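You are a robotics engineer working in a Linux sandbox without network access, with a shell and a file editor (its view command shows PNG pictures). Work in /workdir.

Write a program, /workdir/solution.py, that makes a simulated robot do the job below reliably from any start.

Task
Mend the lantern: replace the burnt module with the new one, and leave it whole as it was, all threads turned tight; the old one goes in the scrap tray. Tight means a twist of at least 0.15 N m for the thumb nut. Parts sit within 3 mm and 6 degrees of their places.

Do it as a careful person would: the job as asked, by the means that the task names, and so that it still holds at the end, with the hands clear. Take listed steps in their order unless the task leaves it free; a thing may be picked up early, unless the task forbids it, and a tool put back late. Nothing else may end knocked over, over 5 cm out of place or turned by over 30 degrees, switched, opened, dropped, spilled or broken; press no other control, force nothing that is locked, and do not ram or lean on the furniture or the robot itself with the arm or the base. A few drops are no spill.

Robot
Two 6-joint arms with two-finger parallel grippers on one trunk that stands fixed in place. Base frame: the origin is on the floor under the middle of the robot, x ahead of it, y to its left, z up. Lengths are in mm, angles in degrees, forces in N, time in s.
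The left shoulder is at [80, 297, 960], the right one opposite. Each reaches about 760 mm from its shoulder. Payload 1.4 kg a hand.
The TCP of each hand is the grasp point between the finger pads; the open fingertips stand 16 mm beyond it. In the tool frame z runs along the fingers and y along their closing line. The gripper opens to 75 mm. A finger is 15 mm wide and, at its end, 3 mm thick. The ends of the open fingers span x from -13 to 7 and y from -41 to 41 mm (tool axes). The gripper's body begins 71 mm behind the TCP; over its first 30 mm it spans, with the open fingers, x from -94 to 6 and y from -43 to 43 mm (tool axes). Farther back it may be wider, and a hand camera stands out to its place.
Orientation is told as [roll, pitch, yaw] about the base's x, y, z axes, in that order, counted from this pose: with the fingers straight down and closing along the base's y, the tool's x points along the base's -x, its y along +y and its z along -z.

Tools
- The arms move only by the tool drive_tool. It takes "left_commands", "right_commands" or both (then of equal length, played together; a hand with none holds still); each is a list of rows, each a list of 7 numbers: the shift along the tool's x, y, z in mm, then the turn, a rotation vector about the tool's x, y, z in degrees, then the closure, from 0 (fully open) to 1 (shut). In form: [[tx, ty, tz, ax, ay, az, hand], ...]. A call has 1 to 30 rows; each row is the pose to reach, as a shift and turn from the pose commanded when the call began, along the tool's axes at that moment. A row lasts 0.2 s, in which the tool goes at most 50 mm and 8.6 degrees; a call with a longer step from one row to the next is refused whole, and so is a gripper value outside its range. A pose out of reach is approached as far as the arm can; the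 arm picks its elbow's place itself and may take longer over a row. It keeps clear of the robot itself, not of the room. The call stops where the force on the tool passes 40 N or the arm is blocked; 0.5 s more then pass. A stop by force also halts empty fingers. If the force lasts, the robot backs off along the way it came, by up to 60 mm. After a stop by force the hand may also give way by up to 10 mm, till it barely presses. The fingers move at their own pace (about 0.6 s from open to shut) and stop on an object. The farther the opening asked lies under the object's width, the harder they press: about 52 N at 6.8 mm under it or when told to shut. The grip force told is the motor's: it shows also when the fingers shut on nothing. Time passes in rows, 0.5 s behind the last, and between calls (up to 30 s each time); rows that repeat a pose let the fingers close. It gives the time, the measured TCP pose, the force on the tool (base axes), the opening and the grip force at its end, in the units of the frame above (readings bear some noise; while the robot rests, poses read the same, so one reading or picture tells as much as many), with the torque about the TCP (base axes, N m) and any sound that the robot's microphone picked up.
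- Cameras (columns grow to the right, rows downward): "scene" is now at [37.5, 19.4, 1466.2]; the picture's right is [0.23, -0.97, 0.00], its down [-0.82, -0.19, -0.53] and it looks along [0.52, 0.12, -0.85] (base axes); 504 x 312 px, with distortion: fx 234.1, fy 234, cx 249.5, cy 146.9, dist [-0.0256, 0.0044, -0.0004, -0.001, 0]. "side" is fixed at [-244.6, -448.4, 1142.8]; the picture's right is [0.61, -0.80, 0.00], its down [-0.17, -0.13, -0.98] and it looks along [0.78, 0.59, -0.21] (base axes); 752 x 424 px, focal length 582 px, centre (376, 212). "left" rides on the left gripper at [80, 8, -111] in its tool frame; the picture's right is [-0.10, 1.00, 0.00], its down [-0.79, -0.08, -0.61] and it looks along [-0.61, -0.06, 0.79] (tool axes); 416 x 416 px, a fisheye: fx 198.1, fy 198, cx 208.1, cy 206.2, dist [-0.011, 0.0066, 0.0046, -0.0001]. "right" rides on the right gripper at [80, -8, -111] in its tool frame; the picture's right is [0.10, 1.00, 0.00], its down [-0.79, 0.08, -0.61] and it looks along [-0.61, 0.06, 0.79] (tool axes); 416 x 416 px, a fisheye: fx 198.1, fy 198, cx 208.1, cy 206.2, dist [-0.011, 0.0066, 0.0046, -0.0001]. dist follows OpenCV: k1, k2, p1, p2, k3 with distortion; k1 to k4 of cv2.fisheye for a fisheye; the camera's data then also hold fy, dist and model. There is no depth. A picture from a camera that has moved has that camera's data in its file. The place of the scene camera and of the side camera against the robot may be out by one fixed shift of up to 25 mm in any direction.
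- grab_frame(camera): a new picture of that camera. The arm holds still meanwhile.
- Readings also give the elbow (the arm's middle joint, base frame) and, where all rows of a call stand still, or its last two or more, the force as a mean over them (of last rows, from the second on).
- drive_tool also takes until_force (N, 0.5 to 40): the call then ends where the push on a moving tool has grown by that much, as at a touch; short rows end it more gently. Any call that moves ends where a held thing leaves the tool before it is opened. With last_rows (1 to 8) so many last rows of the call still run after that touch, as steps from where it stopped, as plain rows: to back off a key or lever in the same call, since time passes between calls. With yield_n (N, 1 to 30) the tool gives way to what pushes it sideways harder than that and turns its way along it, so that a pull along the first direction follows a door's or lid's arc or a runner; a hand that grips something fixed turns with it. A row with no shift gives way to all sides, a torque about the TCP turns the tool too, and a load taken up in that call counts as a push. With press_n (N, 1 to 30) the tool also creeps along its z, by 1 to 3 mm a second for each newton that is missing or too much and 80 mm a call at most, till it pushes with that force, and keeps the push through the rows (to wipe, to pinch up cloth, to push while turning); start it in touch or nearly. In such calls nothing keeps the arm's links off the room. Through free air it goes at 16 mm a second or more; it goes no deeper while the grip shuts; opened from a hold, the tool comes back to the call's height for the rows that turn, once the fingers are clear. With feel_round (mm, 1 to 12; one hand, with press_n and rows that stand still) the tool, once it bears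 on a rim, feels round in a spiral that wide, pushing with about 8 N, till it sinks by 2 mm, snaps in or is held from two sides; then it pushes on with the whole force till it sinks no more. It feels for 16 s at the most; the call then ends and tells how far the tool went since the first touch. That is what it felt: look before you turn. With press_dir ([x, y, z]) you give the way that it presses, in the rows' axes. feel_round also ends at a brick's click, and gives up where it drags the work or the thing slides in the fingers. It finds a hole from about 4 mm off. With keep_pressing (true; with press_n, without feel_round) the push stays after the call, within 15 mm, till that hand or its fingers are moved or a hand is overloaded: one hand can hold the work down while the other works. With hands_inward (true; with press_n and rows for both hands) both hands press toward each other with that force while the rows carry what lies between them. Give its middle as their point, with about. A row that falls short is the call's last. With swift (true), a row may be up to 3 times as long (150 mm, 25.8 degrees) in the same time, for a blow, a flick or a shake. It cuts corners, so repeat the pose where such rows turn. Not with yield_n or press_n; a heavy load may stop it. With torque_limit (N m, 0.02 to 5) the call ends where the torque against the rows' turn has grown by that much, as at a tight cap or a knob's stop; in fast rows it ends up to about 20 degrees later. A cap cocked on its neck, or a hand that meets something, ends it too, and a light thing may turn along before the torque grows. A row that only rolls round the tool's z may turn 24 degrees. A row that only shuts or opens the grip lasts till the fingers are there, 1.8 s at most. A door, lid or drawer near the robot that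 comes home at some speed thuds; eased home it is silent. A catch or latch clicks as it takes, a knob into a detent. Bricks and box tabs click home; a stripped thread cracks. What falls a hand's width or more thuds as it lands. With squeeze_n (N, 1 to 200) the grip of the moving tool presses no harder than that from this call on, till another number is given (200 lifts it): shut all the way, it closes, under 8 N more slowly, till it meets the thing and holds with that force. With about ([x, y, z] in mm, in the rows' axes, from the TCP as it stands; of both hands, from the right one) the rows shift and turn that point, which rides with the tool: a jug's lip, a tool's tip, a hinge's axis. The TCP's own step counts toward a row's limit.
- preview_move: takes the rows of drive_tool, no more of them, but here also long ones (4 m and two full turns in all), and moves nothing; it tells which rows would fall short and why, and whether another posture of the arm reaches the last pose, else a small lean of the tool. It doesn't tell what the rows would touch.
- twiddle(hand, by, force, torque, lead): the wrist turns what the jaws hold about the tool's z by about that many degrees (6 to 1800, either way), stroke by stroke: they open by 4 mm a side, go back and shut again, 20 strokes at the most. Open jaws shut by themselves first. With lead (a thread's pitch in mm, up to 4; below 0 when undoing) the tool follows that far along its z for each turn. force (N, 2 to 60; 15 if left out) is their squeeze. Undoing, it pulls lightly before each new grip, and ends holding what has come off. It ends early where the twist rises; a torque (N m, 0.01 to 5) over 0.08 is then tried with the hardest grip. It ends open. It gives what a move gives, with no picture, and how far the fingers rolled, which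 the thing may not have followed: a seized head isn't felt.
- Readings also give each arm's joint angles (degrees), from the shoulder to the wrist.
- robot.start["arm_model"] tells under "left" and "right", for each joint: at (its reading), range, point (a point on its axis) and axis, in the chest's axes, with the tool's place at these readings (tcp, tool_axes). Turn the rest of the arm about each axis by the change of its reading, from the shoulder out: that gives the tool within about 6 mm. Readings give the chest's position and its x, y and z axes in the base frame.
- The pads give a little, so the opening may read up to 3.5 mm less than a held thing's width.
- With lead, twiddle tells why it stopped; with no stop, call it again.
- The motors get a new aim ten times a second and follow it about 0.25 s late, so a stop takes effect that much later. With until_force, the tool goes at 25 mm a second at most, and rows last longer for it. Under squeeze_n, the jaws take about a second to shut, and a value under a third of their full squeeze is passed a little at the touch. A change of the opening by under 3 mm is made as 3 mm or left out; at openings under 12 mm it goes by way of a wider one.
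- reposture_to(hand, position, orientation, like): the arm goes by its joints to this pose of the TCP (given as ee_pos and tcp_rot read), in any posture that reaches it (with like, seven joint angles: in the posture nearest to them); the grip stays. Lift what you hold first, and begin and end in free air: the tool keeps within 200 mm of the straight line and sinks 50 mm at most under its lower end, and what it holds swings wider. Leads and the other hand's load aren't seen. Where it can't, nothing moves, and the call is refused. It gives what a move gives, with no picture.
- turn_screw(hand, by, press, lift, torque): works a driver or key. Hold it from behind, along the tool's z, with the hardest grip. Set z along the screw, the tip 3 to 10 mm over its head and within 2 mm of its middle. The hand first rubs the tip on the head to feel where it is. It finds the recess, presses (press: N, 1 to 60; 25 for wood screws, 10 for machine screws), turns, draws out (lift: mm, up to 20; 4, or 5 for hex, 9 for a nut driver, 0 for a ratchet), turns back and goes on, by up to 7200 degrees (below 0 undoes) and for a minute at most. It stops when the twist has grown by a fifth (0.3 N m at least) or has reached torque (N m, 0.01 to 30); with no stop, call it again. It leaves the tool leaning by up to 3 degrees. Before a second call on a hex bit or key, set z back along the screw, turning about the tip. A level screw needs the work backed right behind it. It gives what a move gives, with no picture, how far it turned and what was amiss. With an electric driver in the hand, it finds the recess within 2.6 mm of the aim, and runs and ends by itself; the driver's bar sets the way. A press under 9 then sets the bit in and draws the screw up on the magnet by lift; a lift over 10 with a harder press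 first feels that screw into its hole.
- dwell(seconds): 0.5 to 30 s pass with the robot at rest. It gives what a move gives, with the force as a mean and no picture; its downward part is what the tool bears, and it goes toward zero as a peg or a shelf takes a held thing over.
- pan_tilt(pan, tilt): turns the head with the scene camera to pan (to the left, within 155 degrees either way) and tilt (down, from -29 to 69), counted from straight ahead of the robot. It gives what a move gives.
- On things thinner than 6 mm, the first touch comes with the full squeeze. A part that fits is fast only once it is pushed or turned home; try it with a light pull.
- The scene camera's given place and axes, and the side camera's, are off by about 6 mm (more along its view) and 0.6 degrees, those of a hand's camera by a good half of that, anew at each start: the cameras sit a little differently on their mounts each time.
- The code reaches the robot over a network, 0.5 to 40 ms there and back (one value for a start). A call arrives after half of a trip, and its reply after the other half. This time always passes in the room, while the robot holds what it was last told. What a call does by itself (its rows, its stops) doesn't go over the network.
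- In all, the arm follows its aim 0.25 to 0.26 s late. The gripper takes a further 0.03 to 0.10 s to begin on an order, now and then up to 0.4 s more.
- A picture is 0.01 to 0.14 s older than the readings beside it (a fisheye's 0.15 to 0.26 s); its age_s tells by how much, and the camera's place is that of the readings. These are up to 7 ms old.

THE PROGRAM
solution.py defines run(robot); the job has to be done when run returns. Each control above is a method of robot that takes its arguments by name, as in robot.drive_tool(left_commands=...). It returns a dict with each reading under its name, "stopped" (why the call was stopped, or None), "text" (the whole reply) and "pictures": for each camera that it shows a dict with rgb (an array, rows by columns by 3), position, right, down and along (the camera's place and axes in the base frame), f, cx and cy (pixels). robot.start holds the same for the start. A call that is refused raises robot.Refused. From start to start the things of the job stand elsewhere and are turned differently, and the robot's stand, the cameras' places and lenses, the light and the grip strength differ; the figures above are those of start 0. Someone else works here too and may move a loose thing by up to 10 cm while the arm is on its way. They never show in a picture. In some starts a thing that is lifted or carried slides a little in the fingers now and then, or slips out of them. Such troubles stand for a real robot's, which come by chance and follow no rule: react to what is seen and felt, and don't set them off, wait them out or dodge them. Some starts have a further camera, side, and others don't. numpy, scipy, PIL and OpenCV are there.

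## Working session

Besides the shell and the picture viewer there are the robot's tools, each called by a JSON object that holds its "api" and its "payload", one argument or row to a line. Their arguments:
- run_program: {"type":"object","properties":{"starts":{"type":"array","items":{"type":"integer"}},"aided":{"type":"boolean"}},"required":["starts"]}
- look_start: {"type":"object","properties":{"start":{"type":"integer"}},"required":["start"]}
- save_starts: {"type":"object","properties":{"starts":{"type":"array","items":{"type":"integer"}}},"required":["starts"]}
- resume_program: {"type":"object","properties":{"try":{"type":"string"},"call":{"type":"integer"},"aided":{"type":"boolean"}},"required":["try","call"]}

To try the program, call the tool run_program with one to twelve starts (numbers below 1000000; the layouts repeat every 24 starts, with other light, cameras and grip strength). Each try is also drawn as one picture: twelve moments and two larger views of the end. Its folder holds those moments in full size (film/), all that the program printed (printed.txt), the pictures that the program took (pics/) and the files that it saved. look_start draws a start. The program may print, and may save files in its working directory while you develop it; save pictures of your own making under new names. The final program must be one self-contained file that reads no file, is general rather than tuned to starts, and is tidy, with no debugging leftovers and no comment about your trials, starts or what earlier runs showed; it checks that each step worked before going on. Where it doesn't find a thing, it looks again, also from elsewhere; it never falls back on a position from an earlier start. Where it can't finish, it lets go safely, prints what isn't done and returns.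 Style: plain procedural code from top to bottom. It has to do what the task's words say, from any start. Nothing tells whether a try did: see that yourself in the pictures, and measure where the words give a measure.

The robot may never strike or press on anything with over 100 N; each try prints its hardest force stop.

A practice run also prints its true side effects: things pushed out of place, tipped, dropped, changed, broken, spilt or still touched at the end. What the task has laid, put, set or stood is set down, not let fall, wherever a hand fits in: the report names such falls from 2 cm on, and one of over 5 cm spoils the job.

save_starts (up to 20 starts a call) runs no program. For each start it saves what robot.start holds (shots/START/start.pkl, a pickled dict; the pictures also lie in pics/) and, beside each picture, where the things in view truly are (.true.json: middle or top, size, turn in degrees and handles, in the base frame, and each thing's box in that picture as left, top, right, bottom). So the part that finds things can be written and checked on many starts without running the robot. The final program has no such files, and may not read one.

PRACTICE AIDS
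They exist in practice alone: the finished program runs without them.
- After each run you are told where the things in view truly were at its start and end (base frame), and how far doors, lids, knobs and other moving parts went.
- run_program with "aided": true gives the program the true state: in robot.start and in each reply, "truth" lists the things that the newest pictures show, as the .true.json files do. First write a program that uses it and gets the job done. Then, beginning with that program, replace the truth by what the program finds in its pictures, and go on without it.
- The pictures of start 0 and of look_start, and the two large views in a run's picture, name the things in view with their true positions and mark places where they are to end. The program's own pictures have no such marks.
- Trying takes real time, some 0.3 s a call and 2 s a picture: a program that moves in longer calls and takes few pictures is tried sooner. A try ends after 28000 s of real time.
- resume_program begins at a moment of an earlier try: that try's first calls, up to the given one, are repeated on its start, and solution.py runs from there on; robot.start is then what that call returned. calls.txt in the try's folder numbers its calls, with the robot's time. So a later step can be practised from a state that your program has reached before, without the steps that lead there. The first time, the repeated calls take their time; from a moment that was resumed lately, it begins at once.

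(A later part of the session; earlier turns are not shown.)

View /workdir/runs/058_start263/film.png

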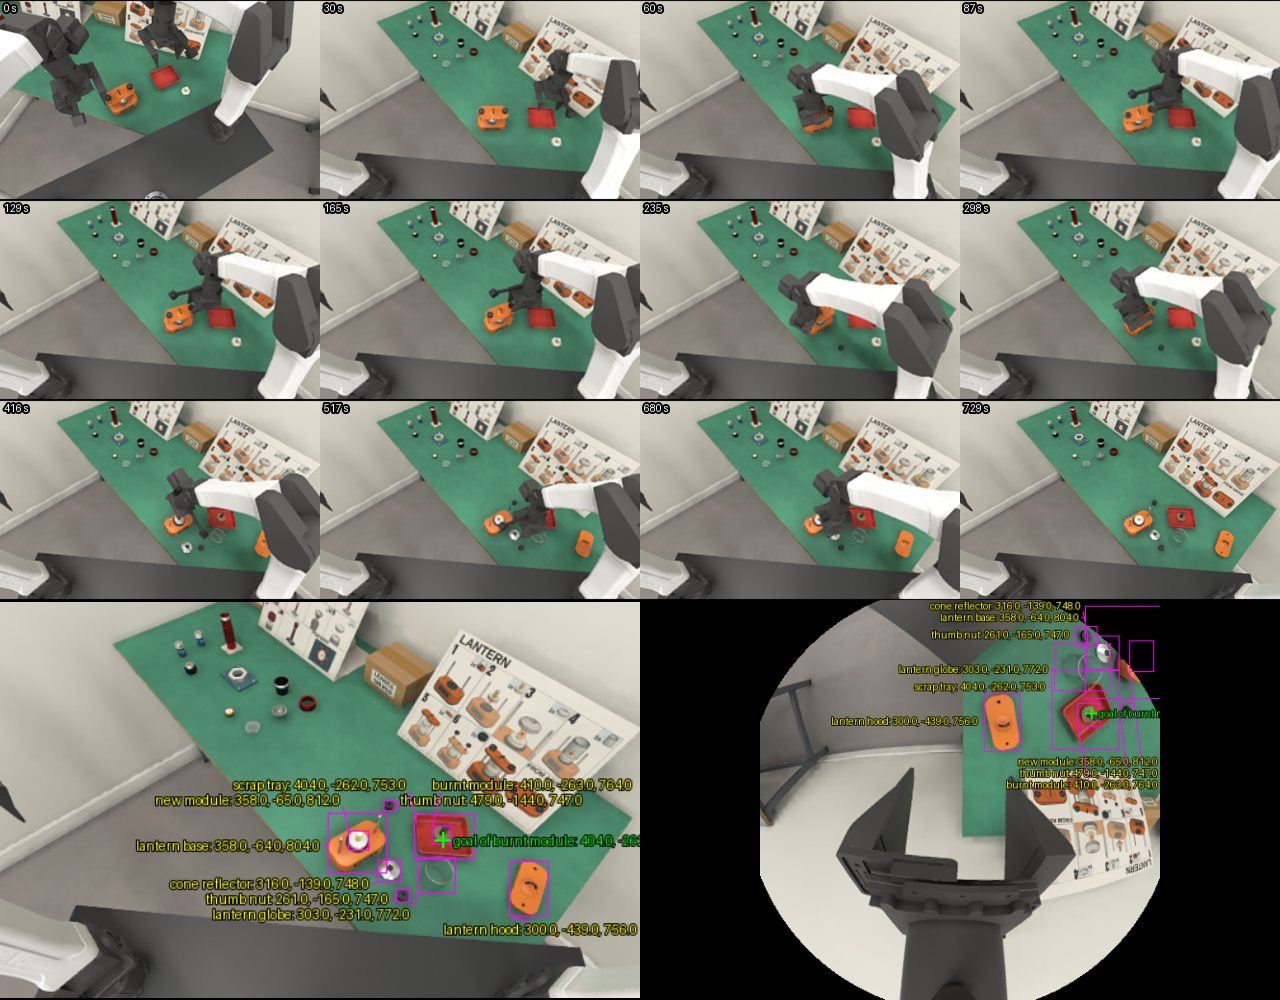

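```bash
cd /workdir; cat src/0_head.py src/f_handle.py
```

```text
"""Mends the lantern.

The head's camera finds the lantern, the new module and the scrap tray. The lantern is carried to where both arms
reach it. One arm, the worker, takes off the thumb nuts, the hood, the globe and the reflector and stands them on the
bench, stands the burnt module in the tray, and builds the lantern up again round the new module. The other arm, the
helper, holds the lantern while the nuts are turned tight. Then the lantern goes back to where it stood.

The arms are soft and their readings a few millimetres out, so each grip and each fit is steered by the hand's camera:
outlines of the things are fitted to the picture, which corrects the thing's place and the arm's joint offsets together.

Lengths are in mm and angles in degrees; a pose is a 4 x 4 matrix.
"""
from itertools import chain

import cv2
import numpy as np
from scipy.spatial.transform import Rotation

# The bench: its height, the grid on which it is mapped, and what the hands keep away from.
BENCH = 740.0
CELL = 4.0
GRID = np.dstack(np.meshgrid(np.arange(100, 900, CELL), np.arange(-700, 700, CELL), indexing="ij"))
CLUTTER_RANGE, CLUTTER_HEIGHT = 100.0, 120.0
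PLATE_FRONT, PLATE_TOP = 160.0, 865.0

# The arm: its six moving joints, how far each trails its command, and how far each yields (degrees per N m).
FINGERS_DOWN = np.diag([-1.0, 1.0, -1.0])
JOINTS = [0, 1, 3, 4, 5, 6]
JOINT_FRICTION = np.array([0.2, 0.7, 0.48, 0.38, 0.45, 0.4])
GEAR_PLAY = np.array([0.17, 0, 0, 0, 0.1, 0.25])
WIND_UP = np.array([1.0, -1.5, -1.2, 1.5, 2.0, 2.0])
COMPLIANCE = np.array([0.7, 0.7, 0.7, 5.0, 5.0, 5.0])
WRIST_TIPPING, STRAIGHTEST_ELBOW = -0.5, 33.0

# The gripper, in the tool's frame: its outline as its own camera sees it, and points on its outside.
FULL_OPENING, SQUEEZE = 75.0, 5.0
FINGER = np.array([(-34.8, 1.2, -17.9), (-18.6, 0.1, 0.5), (-9.1, 0.1, 11.4), (-4.7, 0.0, 15.4), (4.5, 0.25, 16.0),
                   (5.5, 2.7, 15.9), (5.4, 7.65, -11.25), (5.2, 19.4, -38.7), (5.75, 23.55, -50.3)])
GRIPPER_EDGE = np.array([(5, y, -58) for y in range(-60, 61, 20)]
                        + [(5, 90, -110), (60, 60, -200), (60, -60, -200), (5, -90, -110)], float)
FINGER_HULL = np.array([(0, 2, 16), (5, 8, -11), (5, 23, -50), (-18, 2, 0), (-35, 4, -18), (-55, 6, -32),
                        (-70, 10, -50), (-35, 16, -50)], float)
HAND_HULL = np.array([(x, y, -71) for x in (-94, -60, -27, 6) for y in (15, 45)] + [(x, 22, -85) for x in (40, 75, 105)]
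                     + [(x, 40, z) for x in (-90, 10) for z in (-130, -190)] + [(100, 22, -130)], float)

# The lantern and the tray.
RODS = (-47.0, 47.0)
LANTERN_WEIGHT = 8.3
PITCH, THREAD_FOOT, THREAD_TOP, THREAD_TURNS = 1.0, 116.0, 122.0, 6.0
TRAY_FLOOR = 4.0

# The way of working: leans of the tool, heights of passing, tolerances, the wrist's strokes, and twists in N m.
MODULE_LEAN, HOLDING_LEAN = 20.0, 62.0
HEADWAY, OVER_RODS = 60.0, 146.0
GLASS_DOUBT, SEATED = 3.2, 3.3
TRIAL_TURNS = (0, 0, 3.5, -3.5, 0, 3.5, -3.5, 7, -7)
SWING, HELD_SWING = 106.0, 38.0
BEARING_TWIST, STOP_TWIST, TIGHT_TWIST = 0.17, 0.46, 0.66


class Box:
    """A plain record."""

    def __init__(self, **fields):
        vars(self).update(fields)


class Trouble(Exception):
    """The job cannot go on as planned."""


# ---------------------------------------------------------------- taking and setting down

def miss_of(job, arm, goal):
    return apart(true_pose(job, arm), goal)


def near(A, B, distance=20, angle=10):
    return apart(A, B) < distance and abs(wrap(yaw_of(A) - yaw_of(B))) < angle


def close_on(job, arm, part, place):
    """Shuts the fingers on a part that stands at a place; False if they do not find it there."""
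    set_grip(job, arm, part.across - (SQUEEZE if part is not job.lantern else 2 * SQUEEZE))
    if abs(opening(job, arm) - part.across) > 3.5:
        return False
    part.held, arm.load = inv(true_pose(job, arm)) @ place, part
    part.held[1, 3], part.fitted = 0, False
    dress_lantern(job)
    return True


def let_go(job, arm, width):
    set_grip(job, arm, width)
    if arm.load:
        arm.load.held, arm.load, arm.weight = None, None, 0.0


def rise(job, arm, height, step=20):
    move(job, arm, raised(true_pose(job, arm), height), step=step)
    check_load(job, arm)


def rise_to(job, arm, height, step=20):
    rise(job, arm, max(BENCH + height - true_pose(job, arm)[2, 3], 0), step)


def reach_for(job, arm, guide, grip, over):
    """Lowers the open fingers round a part, steered by the sight of the guide; grip is the tool's pose in its frame."""
    for height, tolerance in ((over, 3.0), (0, 1.5)):
        for _ in range(3):
            before = guide.pose
            lower(job, arm, raised(guide.pose @ grip, height))
            blocked = (true_pose(job, arm) - raised(guide.pose @ grip, height))[2, 3] > 8
            if blocked or not sight(job, arm, guide) or not near(before, guide.pose):
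                return False
            if miss_of(job, arm, guide.pose @ grip) < tolerance:
                break
    return miss_of(job, arm, guide.pose @ grip) < 4


def in_sight(job, arm, thing, stray=3):
    """Looks at a thing again and finds it anew if need be; False if it is no longer where it was."""
    before = thing.pose
    if spot(job, arm, thing, stray):
        return near(before, thing.pose)
    if arm.load:
        raise Trouble(f"the {thing.name} is out of sight")
    locate(job, thing, views(job))
    return False


def grasp(job, arm, part, grip, guide=None):
    """Takes hold of a part on the bench, or on its guide, the lantern; False if the grip has to be chosen anew."""
    seat, guide = (part.seat, guide) if guide else (np.eye(4), part)
    grip, over = seat @ grip, part.size[2] + 24 - part.grip
    rest(job, other_arm(job, arm))
    travel(job, arm, raised(guide.pose @ grip, max(over, guide.size[2] - grip[2, 3]) + 27), part.wide)
    if in_sight(job, arm, guide) and (part.fitted or within_reach(arm, guide.pose @ grip, HEADWAY / 2)):
        if reach_for(job, arm, guide, grip, over) and close_on(job, arm, part, guide.pose @ seat):
            return True
        let_go(job, arm, part.wide)
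        rise_to(job, arm, guide.size[2] + 27)
    return False


def lift(job, arm, height):
    """Lifts the load gently till its foot is at this height, and looks how it sits in the fingers."""
    rise(job, arm, 12, 4)
    rise_to(job, arm, height + arm.load.grip, 15)
    sight_held(job, arm, look(job, arm), 1.5)


def pick_up(job, arm, part, lean=0.0, step=20):
    """Takes a part from the bench; False if this arm does not reach it."""
    for _ in range(6):
        grip = best_grip(job, arm, part, lean, step)
        if grip is None:
            return False
        if grasp(job, arm, part, grip):
            lift(job, arm, 20)
            return True
    raise Trouble(f"the {part.name} could not be picked up")


def set_down(job, arm, T):
    """Stands the load at T, lets go and lifts the hand clear."""
    part = arm.load
    travel(job, arm, raised(T @ inv(part.held), 14))
    move(job, arm, raised(T @ inv(part.held), -3), step=5)
    if arm.weight:
        follow(job, arm, [raised(T @ inv(part.held), -3)] * 4, weight=0)
    check_load(job, arm)
    place = true_pose(job, arm) @ part.held
    part.pose, part.seen_by = upright(*place[:2, 3], T[2, 3], yaw_of(place)), None
    let_go(job, arm, part.wide)
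    rise_to(job, arm, part.size[2] + 40)


def park(job, arm, taker=None, lean=0.0):
    """Stands the load on a free part of the bench, within the taker's reach at this lean."""
    part = arm.load
    set_down(job, arm, free_place(job, arm, part, inv(part.held), taker, lean))
    in_sight(job, arm, part)


def fetch(job, part, lean=0.0, step=20):
    """Gets a part into the worker's hand, by way of a nearer place if it stands too far off."""
    for _ in range(3):
        if pick_up(job, job.worker, part, lean, step):
            return
        for arm, slant in bearers(job):
            if pick_up(job, arm, part, slant):
                park(job, arm, job.worker, lean)
                break
    raise Trouble(f"the {part.name} is out of reach")


def bearers(job):
    return [(arm, lean) for lean in (0, 20, 30, 40, 45, 50) for arm in (job.worker, job.helper)]


def carry_lantern(job, choose_place):
    """Carries the lantern by its hood, just clear of the bench."""
    for _ in range(6):
        goal = choose_place(job)
        stop = next_stop(job, goal)
        arm, grip = carrying_grip(job, job.lantern.pose, stop)
        if grasp(job, arm, job.lantern, grip):
            job.home = job.lantern.pose if job.home is None else job.home
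            follow(job, arm, [true_pose(job, arm)] * 4, weight=LANTERN_WEIGHT)
            rise(job, arm, 14, 5)
            set_down(job, arm, stop)
            in_sight(job, arm, job.lantern)
            if near(job.lantern.pose, goal, 25):
                return
    raise Trouble("the lantern could not be moved")


# ---------------------------------------------------------------- taking out and putting in

def handiest(job, grips):
    """Of some poses of the tool in the lantern's frame, the index of the one that rolls the wrist least."""
    return int(np.argmin([abs(roll_of(job.worker, job.lantern.pose @ grip)) for grip in grips]))


def take_out(job, part, lean=0.0):
    """Lifts a part out of the lantern, with the fingers clear of the rods."""
    for _ in range(4):
        grips = [grip_on(part, yaw, lean) for yaw in (0, 180)]
        if grasp(job, job.worker, part, grips[handiest(job, grips)], job.lantern):
            return lift(job, job.worker, OVER_RODS)
    raise Trouble(f"the {part.name} could not be taken out")


def watch(job, arm, stray=0.5, slip=0.2):
    """The pose of the load in the lantern's frame, from one picture of both."""
    check_load(job, arm)
    pic = look(job, arm)
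    sight_held(job, arm, pic, slip)
    if not sight(job, arm, job.lantern, pic, stray) and not spot(job, arm, job.lantern, 10):
        raise Trouble("the lantern is out of sight")
    T = inv(job.lantern.pose) @ true_pose(job, arm) @ arm.load.held
    if arm.load is job.module and T[2, 3] > job.module.entry + 18:
        job.module.held = job.module.held @ upright(0, 0, 0, 0.6 * stripe_turn(pic, inv(arm.mount) @ job.module.held))
    say('     PART in L', T[:3, 3].round(2), 'yaw', yaw_of(T), 'tilt', T[:2, 2] * 57.3); now(job, *NAMES[arm.load.name])  #dbg
    return T


def load_at(job, arm, height, yaw, aim=(0, 0, 0)):
    """The tool's pose with the load at a height over its place in the lantern."""
    return job.lantern.pose @ upright(arm.load.seat[0, 3] + aim[0], aim[1], height, yaw + aim[2]) @ inv(arm.load.held)


def wiggle(job, arm, T, radius, twist):
    """Circles round a pose, turning to and fro."""
    phases = np.radians(np.arange(1, 17) * 45.0)
    sizes = np.minimum(np.arange(1, 17) / 6, 1)
    path = [pose(T[:3, 3] + size * radius * np.array([np.cos(phase), np.sin(phase), 0]),
                 turn([0, 0, size * twist * np.sin(2 * phase)]) @ T[:3, :3]) for phase, size in zip(phases, sizes)]
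    follow(job, arm, path + [T, T])


def jitter_of(job, dip):
    """The shift and turn from the aim at which a dip is tried, as the sight may be a little out."""
    keyed = job.worker.load is job.module
    radius = min(dip * (0.1 * (dip > 3) if keyed else 0.3 * (dip > 1)), 1.5)
    twist = TRIAL_TURNS[dip % len(TRIAL_TURNS)] if keyed else 0
    return np.array([radius * np.cos(2.4 * dip), radius * np.sin(2.4 * dip), twist])


def fit_in(job, arm, yaw, dips):
    """Lowers the load into its place, correcting by sight after each miss; True once it is down."""
    part, aim = arm.load, np.zeros(3)
    home = part.seat[2, 3]
    lower(job, arm, load_at(job, arm, part.entry + 6, yaw))
    watch(job, arm)
    for dip in dips:
        jitter = jitter_of(job, dip)
        lower(job, arm, load_at(job, arm, part.entry + 1, yaw, aim + jitter), 5)
        T = watch(job, arm)
        if T[2, 3] < part.entry - 2.5:
            move(job, arm, load_at(job, arm, home - 2, yaw, aim + jitter), step=4)
            T = watch(job, arm)
            if T[2, 3] > home + SEATED and part not in job.nuts:
                say('WIGGLE')  #dbg
                wiggle(job, arm, load_at(job, arm, T[2, 3] - 6, yaw + jitter[2]), 3, 2)
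                T = watch(job, arm)
            if apart(T, part.seat) < 4 if part in job.nuts else T[2, 3] < home + SEATED:
                return True
        aim = np.clip(aim + 0.7 * (jitter - [*(T - part.seat)[:2, 3], wrap(yaw_of(T) - yaw)]), -3, 3)
    return False


def put_in(job, yaws):
    """Brings the load to its place in the lantern, trying these turns of it one after the other."""
    arm = job.worker
    travel(job, arm, load_at(job, arm, OVER_RODS, yaws[0], (0, 0 if arm.load.round else 70, 0)))
    watch(job, arm, 3, 1.5)
    for dips in (range(4), range(4, 9), range(9, 13), range(13, 18)):
        for yaw in yaws:
            move(job, arm, load_at(job, arm, min(arm.load.entry + 25, OVER_RODS), yaw), step=15)
            watch(job, arm, 0.5, 1)
            if fit_in(job, arm, yaw, dips):
                return
            rise(job, arm, 15, 8)
    raise Trouble(f"the {arm.load.name} did not go in")


def leave_fitted(job):
    part = job.worker.load
    let_go(job, job.worker, part.wide)
    part.fitted = True
    dress_lantern(job)


def refit(job, part):
    """Fits a part from the bench. The seat's pins enter the module under every second gap between its strips."""
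    keyed = part is job.module
    if part.fitted:
        return
    fetch(job, part, MODULE_LEAN if keyed else 0, 90 if keyed else 180)
    grip, yaws = inv(part.held), []
    for yaw in (0, 90) if keyed else (0,):
        grips = [upright(0, 0, 0, yaw + half) @ grip for half in (0, 180)]
        as_it_was = not keyed and abs(roll_of(job.worker, job.lantern.pose @ grips[0])) < 112
        yaws.append(yaw + (0 if as_it_was else 180 * handiest(job, grips)))
    put_in(job, yaws)
    leave_fitted(job)
    rise_to(job, job.worker, 165)
    in_sight(job, job.worker, job.lantern)


def scrap(job):
    """Stands the burnt module in the tray, by way of a place on the bench if the tray is beyond this grip's reach."""
    part = job.burnt
    for _ in range(6):
        arm = next((arm for arm in job.arms if arm.load), None)
        place = arm and tray_place(job, arm, inv(part.held))
        if place is not None:
            travel(job, arm, raised(place @ inv(part.held), 45))
            if in_sight(job, arm, job.tray, 5) and tray_place(job, arm, inv(part.held)) is not None:
                set_down(job, arm, tray_place(job, arm, inv(part.held)))
                if in_tray(job, arm):
                    return
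                locate(job, part, views(job))
            continue
        ways = [(taker, lean) for taker, lean in bearers(job)
                if tray_place(job, taker, grip_on(part, 0, lean)) is not None]
        if not ways:
            break
        if arm:
            park(job, arm, *ways[0])
        if not pick_up(job, ways[0][0], part, ways[0][1]):
            fetch(job, part)
    raise Trouble("the burnt module could not be put into the tray")


def in_tray(job, arm):
    """Whether the hand's camera shows something on the tray's red floor where the burnt module was stood."""
    pic = look(job, arm)
    disc = put(inv(pic.place) @ job.burnt.pose, lathe([(11, 12)]))
    say('  INTRAY', beside(job.tray, job.burnt.pose[:3, 3]), sample(pic.red, project(pic, disc)).mean())  #dbg
    job.scrapped = beside(job.tray, job.burnt.pose[:3, 3]) < -10 and sample(pic.red, project(pic, disc)).mean() < 0.6
    return job.scrapped
```

```bash
cd /workdir; cat w/mont.py; cat src/e_plan.py
```

```text
import sys,glob
from PIL import Image, ImageDraw
# usage: mont.py out cols scale x0,y0,x1,y1 files...
out,cols,sc,box=sys.argv[1],int(sys.argv[2]),float(sys.argv[3]),sys.argv[4]
fs=sys.argv[5:]
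ims=[]
for f in fs:
    im=Image.open(f).convert('RGB')
    if box!='-': im=im.crop(tuple(map(int,box.split(','))))
    im=im.resize((int(im.width*sc),int(im.height*sc)),Image.BICUBIC)
    ImageDraw.Draw(im).text((3,3),f.split('/')[-1],fill=(255,255,0))
    ims.append(im)
w=max(i.width for i in ims);h=max(i.height for i in ims)
W=Image.new('RGB',(w*cols,h*((len(ims)+cols-1)//cols)))
for k,im in enumerate(ims): W.paste(im,(w*(k%cols),h*(k//cols)))
W.save(out)
# ---------------------------------------------------------------- keeping clear

def foot_points(thing):
    """Points round a thing's foot and along its middle."""
    a, b, _ = thing.size
    along = [(x, y, 0) for x in np.linspace(b - a, a - b, 3) for y in (-b, 0, b)]
    return np.vstack([prism([(0, a, b, 0.8 * b)])[::3], along])


def hand_points(width, load=None):
    """Points on the outside of the hand and its load, in the tool's frame."""
    side = np.vstack([FINGER_HULL + [0, width / 2, 0], HAND_HULL])
    return np.vstack([side, side * [1, -1, 1]] + ([put(load.held, foot_points(load))] if load else []))


def standing(job, skip=()):
    return [thing for thing in job.things if thing.pose is not None and thing.held is None and not thing.fitted
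            and not any(thing is other for other in skip)]


def beside(thing, points):
    """How far points lie outside a thing, seen from above."""
    a, b, _ = thing.size
    corner = b if thing.round else 20
    beyond = np.abs(put(inv(thing.pose), points)[..., :2]) - [a - corner, b - corner]
    return np.linalg.norm(np.maximum(beyond, 0), axis=-1) - corner


def on_map(chart, points):
    cells = np.clip(np.round((points[..., :2] - GRID[0, 0]) / CELL), 0, np.array(chart.shape) - 1).astype(int)
    return chart[cells[..., 0], cells[..., 1]]


def clearance(job, points, skip=()):
    """How near sets of points come to the things on the bench and to the plate that bears the arms."""
    gap = np.maximum(CLUTTER_RANGE - on_map(job.clutter, points), points[..., 2] - BENCH - CLUTTER_HEIGHT)
    gap = np.minimum(gap, np.maximum(points[..., 0] - PLATE_FRONT, points[..., 2] - PLATE_TOP))
    for thing in standing(job, skip):
        gap = np.minimum(gap, np.maximum(beside(thing, points), points[..., 2] - BENCH - thing.size[2]))
    return gap.min(-1)


def travel(job, arm, goal, width=None):
    """Takes the hand to a pose, no higher over the things on the way than it has to be."""
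    start = true_pose(job, arm)
    path = [start] + line(arm, start, goal, 16)
    hull = hand_points(max(opening(job, arm), width or 0), arm.load)
    points, own = np.array([put(T, hull) for T in path]), np.array([T[2, 3] for T in path])
    need = np.zeros(len(path))
    for thing in standing(job):
        under = (BENCH + thing.size[2] + 10 - points[..., 2]) * (beside(thing, points) < 22)
        need = np.maximum(need, (under.max(1) > 0) * (own + under.max(1)))
    need = np.max([np.r_[need[1:], 0], need, np.r_[0, need[:-1]]], 0)
    level = np.maximum(own, np.minimum(np.maximum.accumulate(need), np.maximum.accumulate(need[::-1])[::-1]))
    poses = [raised(T, lift) for T, lift in zip(path, level - own)]
    last = poses[0]
    rows = [last] * 2 if level[0] > own[0] + 2 else []
    for T, after in zip(poses[1:], poses[2:] + [None]):
        gap = None if after is None else inv(last) @ after
        if gap is None or np.linalg.norm(gap[:3, 3]) > 40 or np.linalg.norm(turn_of(gap[:3, :3])) > 8.4:
            rows.append(T)
            last = T
    rows += ([last] * 2 + line(arm, last, goal, 20) if level[-1] > own[-1] + 2 else []) + [goal]
    whole = follow(job, arm, rows, width)
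    check_load(job, arm)
    if not whole:
        raise Trouble("the arm was stopped on its way")


def holds(job, arm):
    return abs(opening(job, arm) - arm.load.across) < 3.5


def check_load(job, arm):
    if arm.load and not holds(job, arm):
        raise Trouble(f"the {arm.load.name} slipped out of the fingers")


def rest(job, arm):
    """Draws an arm back to its side, out of the work and out of the head's view."""
    way = 50 * np.sign(arm.points[0, 1])
    if not arm.resting:
        travel(job, arm, tool_pose(round_shoulder(arm, way, 240, 1020), way))
    arm.resting = True


def other_arm(job, arm):
    return job.arms[arm is job.arms[0]]


# ---------------------------------------------------------------- choosing grips and places

def grip_on(part, yaw=0.0, lean=0.0):
    """The tool's pose in a part's frame. A leaning tool takes the lantern's hood with its fingertips at the middle."""
    grip = tool_pose([0, 0, part.grip], yaw, lean)
    return grip if part.round else pose([0, 0, -12]) @ grip @ pose([0, 0, -12])


def within_reach(arm, T, headway=HEADWAY):
    return reaches(arm, T) and reaches(arm, raised(T, headway))


def shortfall(gap, wanted):
    return np.maximum(wanted - gap, 0)


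def best_grip(job, arm, part, lean=0.0, step=20):
    """The grip on a standing part that keeps the hand clearest and the wrist straightest, or None."""
    grips = [grip_on(part, yaw, lean) for yaw in range(0, 360, step if part.round else 180)]
    gaps = clearance(job, np.array([put(part.pose @ grip, hand_points(part.wide)) for grip in grips]), [part])
    rolls = np.array([abs(roll_of(arm, part.pose @ grip)) for grip in grips])
    for i in np.argsort(rolls + 8 * shortfall(gaps, 25)):
        if rolls[i] < 112 and within_reach(arm, part.pose @ grips[i]):
            return grips[i]
    return None


def roomy_cells(job, arm, near, far, room):
    cells = GRID[::5, ::5].reshape(-1, 2)
    radius = radius_of(arm, cells)
    return cells[(radius > near) & (radius < far) & (on_map(job.room, cells) > room)]


def gap_on_way(job, part, cells):
    """How near a part's middle comes to the other things on its way from the lantern to each of some places."""
    start = job.lantern.pose[:2, 3]
    ways = start + np.linspace(0.2, 1, 9)[:, None, None] * (cells - start)
    points = np.dstack([ways, np.zeros(ways.shape[:2])])
    return np.min([beside(thing, points) for thing in standing(job, [part, job.lantern])], (0, 1))


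def free_place(job, arm, part, grip, taker=None, lean=0.0):
    """A free place on the bench for a part held by this grip, which the taker reaches again at this lean."""
    taker, hand, options = taker or arm, put(grip, hand_points(part.wide)), []
    cells = roomy_cells(job, arm, 235, 640, part.size[1] + 15)
    for roll in (0, 35, -35, 70, -70):
        places = [upright(*cell, BENCH, outward(arm, cell) + roll - tool_yaw(grip)) for cell in cells]
        feet, hands = (np.array([put(T, points) for T in places]) for points in (foot_points(part), hand))
        gap, clear, room = clearance(job, feet, [part]), clearance(job, hands, [part]), on_map(job.room, feet).min(1)
        cost = (np.linalg.norm(cells - job.lantern.pose[:2, 3], axis=1) + 0.4 * abs(roll)
                + 4 * shortfall(gap, 50) + 8 * shortfall(clear, 30) + 6 * shortfall(room, 45)
                + shortfall(400, radius_of(arm, cells)) + shortfall(400, radius_of(taker, cells))
                + part.size[0] / 30 * shortfall(gap_on_way(job, part, cells), part.size[0] + 15))
        options += [(cost[i], T) for i, T in enumerate(places) if min(gap[i], clear[i], room[i]) > 12]
    for _, T in sorted(options, key=lambda option: option[0])[:300]:
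        again = tool_pose(T[:3, 3] + [0, 0, part.grip], outward(taker, T[:3, 3]), lean)
        if within_reach(arm, T @ grip, 80) and within_reach(taker, again, 80):
            return T
    raise Trouble(f"there is no free place for the {part.name}")


def tray_place(job, arm, grip):
    """A place in the scrap tray that the arm reaches with this grip, or None."""
    way, radius = outward(arm, job.tray.pose[:3, 3]), radius_of(arm, job.tray.pose[:3, 3])
    for short in (0, 12):
        T = upright(*round_shoulder(arm, way, radius - short, BENCH + TRAY_FLOOR), way - tool_yaw(grip))
        if within_reach(arm, T @ grip):
            return T
    return None


def holding_grip(arm, T):
    """The grip on the nearer end of the hood, in the frame of a lantern at T."""
    end = np.sign(put(inv(T), arm.points[0])[0])
    return tool_pose([35 * end, 0, 110], 90 + 90 * end, HOLDING_LEAN)


def holding_path(arm, T):
    """The tool's poses on its way to hold a lantern at T."""
    grip = holding_grip(arm, T)
    return [T @ pose([out * np.sign(grip[0, 3]), 0, up]) @ grip for out, up in ((55, 75), (50, 8), (0, 0))]


def can_hold(job, T, room=20):
    path = holding_path(job.helper, T)
    hands = np.array([put(step, hand_points(FULL_OPENING)) for step in path])
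    return clearance(job, hands, [job.lantern]).min() > room and reaches(job.helper, path[-1], 15 + room)


def carrying_grip(job, start, goal):
    """The arm and the grip with which the lantern can go from one pose to another, or None."""
    for lean in (0, 10, -10, 20, -20, 30, 40):
        for arm in (job.worker, job.helper):
            for grip in (grip_on(job.lantern, yaw, lean) for yaw in (0, 180)):
                if all(abs(roll_of(arm, T @ grip)) < 114 and within_reach(arm, T @ grip) for T in (start, goal)):
                    return arm, grip
    return None


def next_stop(job, goal):
    """Where the lantern goes next: to its goal if one grip takes it there, else round on the spot."""
    start = job.lantern.pose
    for T in (goal, *(start @ upright(0, 0, 0, turned) for turned in (90, -90, 180))):
        if carrying_grip(job, start, T) and carrying_grip(job, T, goal):
            return T
    raise Trouble("the lantern is out of reach")


def work_place(job):
    """Shares out the arms, and finds a pose for the lantern at which one works freely and the other can hold it."""
    for arm in sorted(job.arms, key=lambda arm: -len(roomy_cells(job, arm, 240, 440, 40))):
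        job.worker, job.helper = arm, other_arm(job, arm)
        cells = roomy_cells(job, arm, 280, 390, 70)
        gaps = np.min([beside(thing, np.c_[cells, 0 * cells[:, 0]]) for thing in standing(job, [job.lantern])], 0)
        cost = (0.25 * np.linalg.norm(cells - job.lantern.pose[:2, 3], axis=1) + np.abs(radius_of(arm, cells) - 335)
                + 2 * shortfall(on_map(job.room, cells), 100) + 2 * shortfall(gaps, 135)
                + shortfall(580, radius_of(job.helper, cells)))
        for i in np.argsort(cost):
            for slant in (90, 80, 100, 72, 108) if gaps[i] > 90 else ():
                turned = wrap(outward(arm, cells[i]) + slant - yaw_of(job.lantern.pose), 180)
                T = upright(*cells[i], BENCH, yaw_of(job.lantern.pose) + turned)
                if can_hold(job, T) and carrying_grip(job, job.lantern.pose, T):
                    return T
    raise Trouble("there is no place to work on the lantern")


# ---------------------------------------------------------------- surveying the bench

def overview(job, pan):
    for arm in job.arms:
        rest(job, arm)
    job.reading = job.robot.pan_tilt(pan=pan, tilt=57)
    reply = job.robot.grab_frame(camera="scene")
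    count_call()  #dbg
    pic = develop(reply["pictures"]["scene"])
    pic.place = pose(job.head_shift) @ pic.place
    keep(job, None, reply, pic)  #dbg
    return pic


def views(job):
    """Pictures of the whole bench: from the head, then from each hand."""
    for pan in (5, 35, -25):
        yield overview(job, pan)
    for arm in job.arms:
        rest(job, other_arm(job, arm))
        for way in np.array([25, -15, -55]) * np.sign(arm.points[0, 1]):
            travel(job, arm, tool_pose(round_shoulder(arm, way, 370, 960), way))
            yield look(job, arm)


def inspect(job, arm, thing):
    """Looks at a thing from close by and at a slant; False if it is nowhere near where it was thought to be."""
    rest(job, other_arm(job, arm))
    way, radius = outward(arm, thing.pose[:3, 3]), radius_of(arm, thing.pose[:3, 3])
    for lean, short in ((0, 0), (15, 15), (30, 30), (40, 60), (40, 120), (40, 180), (45, 240)):
        for height in (thing.size[2] + 70, 205):
            back = max(short, 0.6 * (height - thing.size[2] - 70))
            T = tool_pose(round_shoulder(arm, way, max(radius - back, 240), BENCH + height), way, lean)
            if reaches(arm, T) and clearance(job, put(T, hand_points(FULL_OPENING))) > 10:
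                travel(job, arm, T, FULL_OPENING)
                return spot(job, arm, thing, 25)
    return False


def nearer_arm(job, thing):
    return min(job.arms, key=lambda arm: radius_of(arm, thing.pose[:3, 3]))


def locate(job, thing, pictures):
    """Finds a thing anywhere on the bench, and makes sure of it by a close look; returns its pose in the picture."""
    last = thing.pose
    for pic in pictures:
        for T in candidates(job, pic, thing, np.array([500, 50]), 400):
            turned = 0 if last is None else 180 * round(wrap(yaw_of(last) - yaw_of(T)) / 180)
            thing.pose, thing.lost = T @ upright(0, 0, 0, turned), last is not None
            if inspect(job, nearer_arm(job, thing), thing):
                thing.lost = False
                return T
            thing.pose = last
    raise Trouble(f"the {thing.name} was not found")


def chart_bench(job, pic):
    """Maps how much bare bench lies round each point, and how near it is to things that are not part of the job."""
    bare = pic.green
    for thing in standing(job):
        a, b, height = thing.size
        hull = prism([(z, a, b, 0.6 * b) for z in (0, height)])
        bare = np.maximum(bare, paint(pic, outline(pic, inv(pic.place) @ thing.pose, hull)[1], 3))
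    bare = cv2.medianBlur((plan_view(pic, bare) > 0.5).astype(np.uint8), 3)
    bare[[0, -1]], bare[:, [0, -1]] = 0, 0
    job.room = CELL * cv2.distanceTransform(bare, cv2.DIST_L2, 5)
    harmless = bare | (np.cumsum(bare, 0) == 0)
    job.clutter = shortfall(CELL * cv2.distanceTransform(harmless, cv2.DIST_L2, 5), CLUTTER_RANGE)


def cross_check(job, pic):
    """Lines the head's picture up with the things' places; one that is still far out takes its place from there."""
    shown = [(thing, (thing.pose - T)[:3, 3]) for thing in standing(job)
             for T in candidates(job, pic, thing, thing.pose[:2, 3], 100)[:1]]
    say('  CROSS', [(thing.name, gap[:2].round(), thing.pose[:2, 3].round()) for thing, gap in shown])  #dbg
    if len(shown) > 2:
        shift = np.median([gap for _, gap in shown], 0)
        job.head_shift, pic.place = job.head_shift + shift, pose(shift) @ pic.place
        for thing, gap in shown:
            if np.linalg.norm(gap - shift) > 10 + thing.size[0] / 5:
                thing.pose, thing.seen_by = pose(shift - gap) @ thing.pose, None
    say('  CROSSED', [(thing.name, thing.pose[:2, 3].round()) for thing in standing(job)])  #dbg


def survey(job):
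    """Finds the lantern, the tray and the new module, and the free part of the bench."""
    for arm in job.arms:
        place = true_pose(job, arm)[:3, 3]
        way = outward(arm, place)
        move(job, arm, tool_pose(round_shoulder(arm, way, min(radius_of(arm, place), 370), max(place[2], 950)), way))
    pic = overview(job, 5)
    seen_at = locate(job, job.lantern, chain([pic], views(job)))
    if apart(job.lantern.pose, seen_at) < 50:
        job.head_shift = (job.lantern.pose - seen_at)[:3, 3]
        pic.place = pose(job.head_shift) @ pic.place
    for thing in (job.tray, job.module):
        locate(job, thing, chain([pic], views(job)))
    pic = overview(job, 5)
    cross_check(job, pic)
    chart_bench(job, pic)
```

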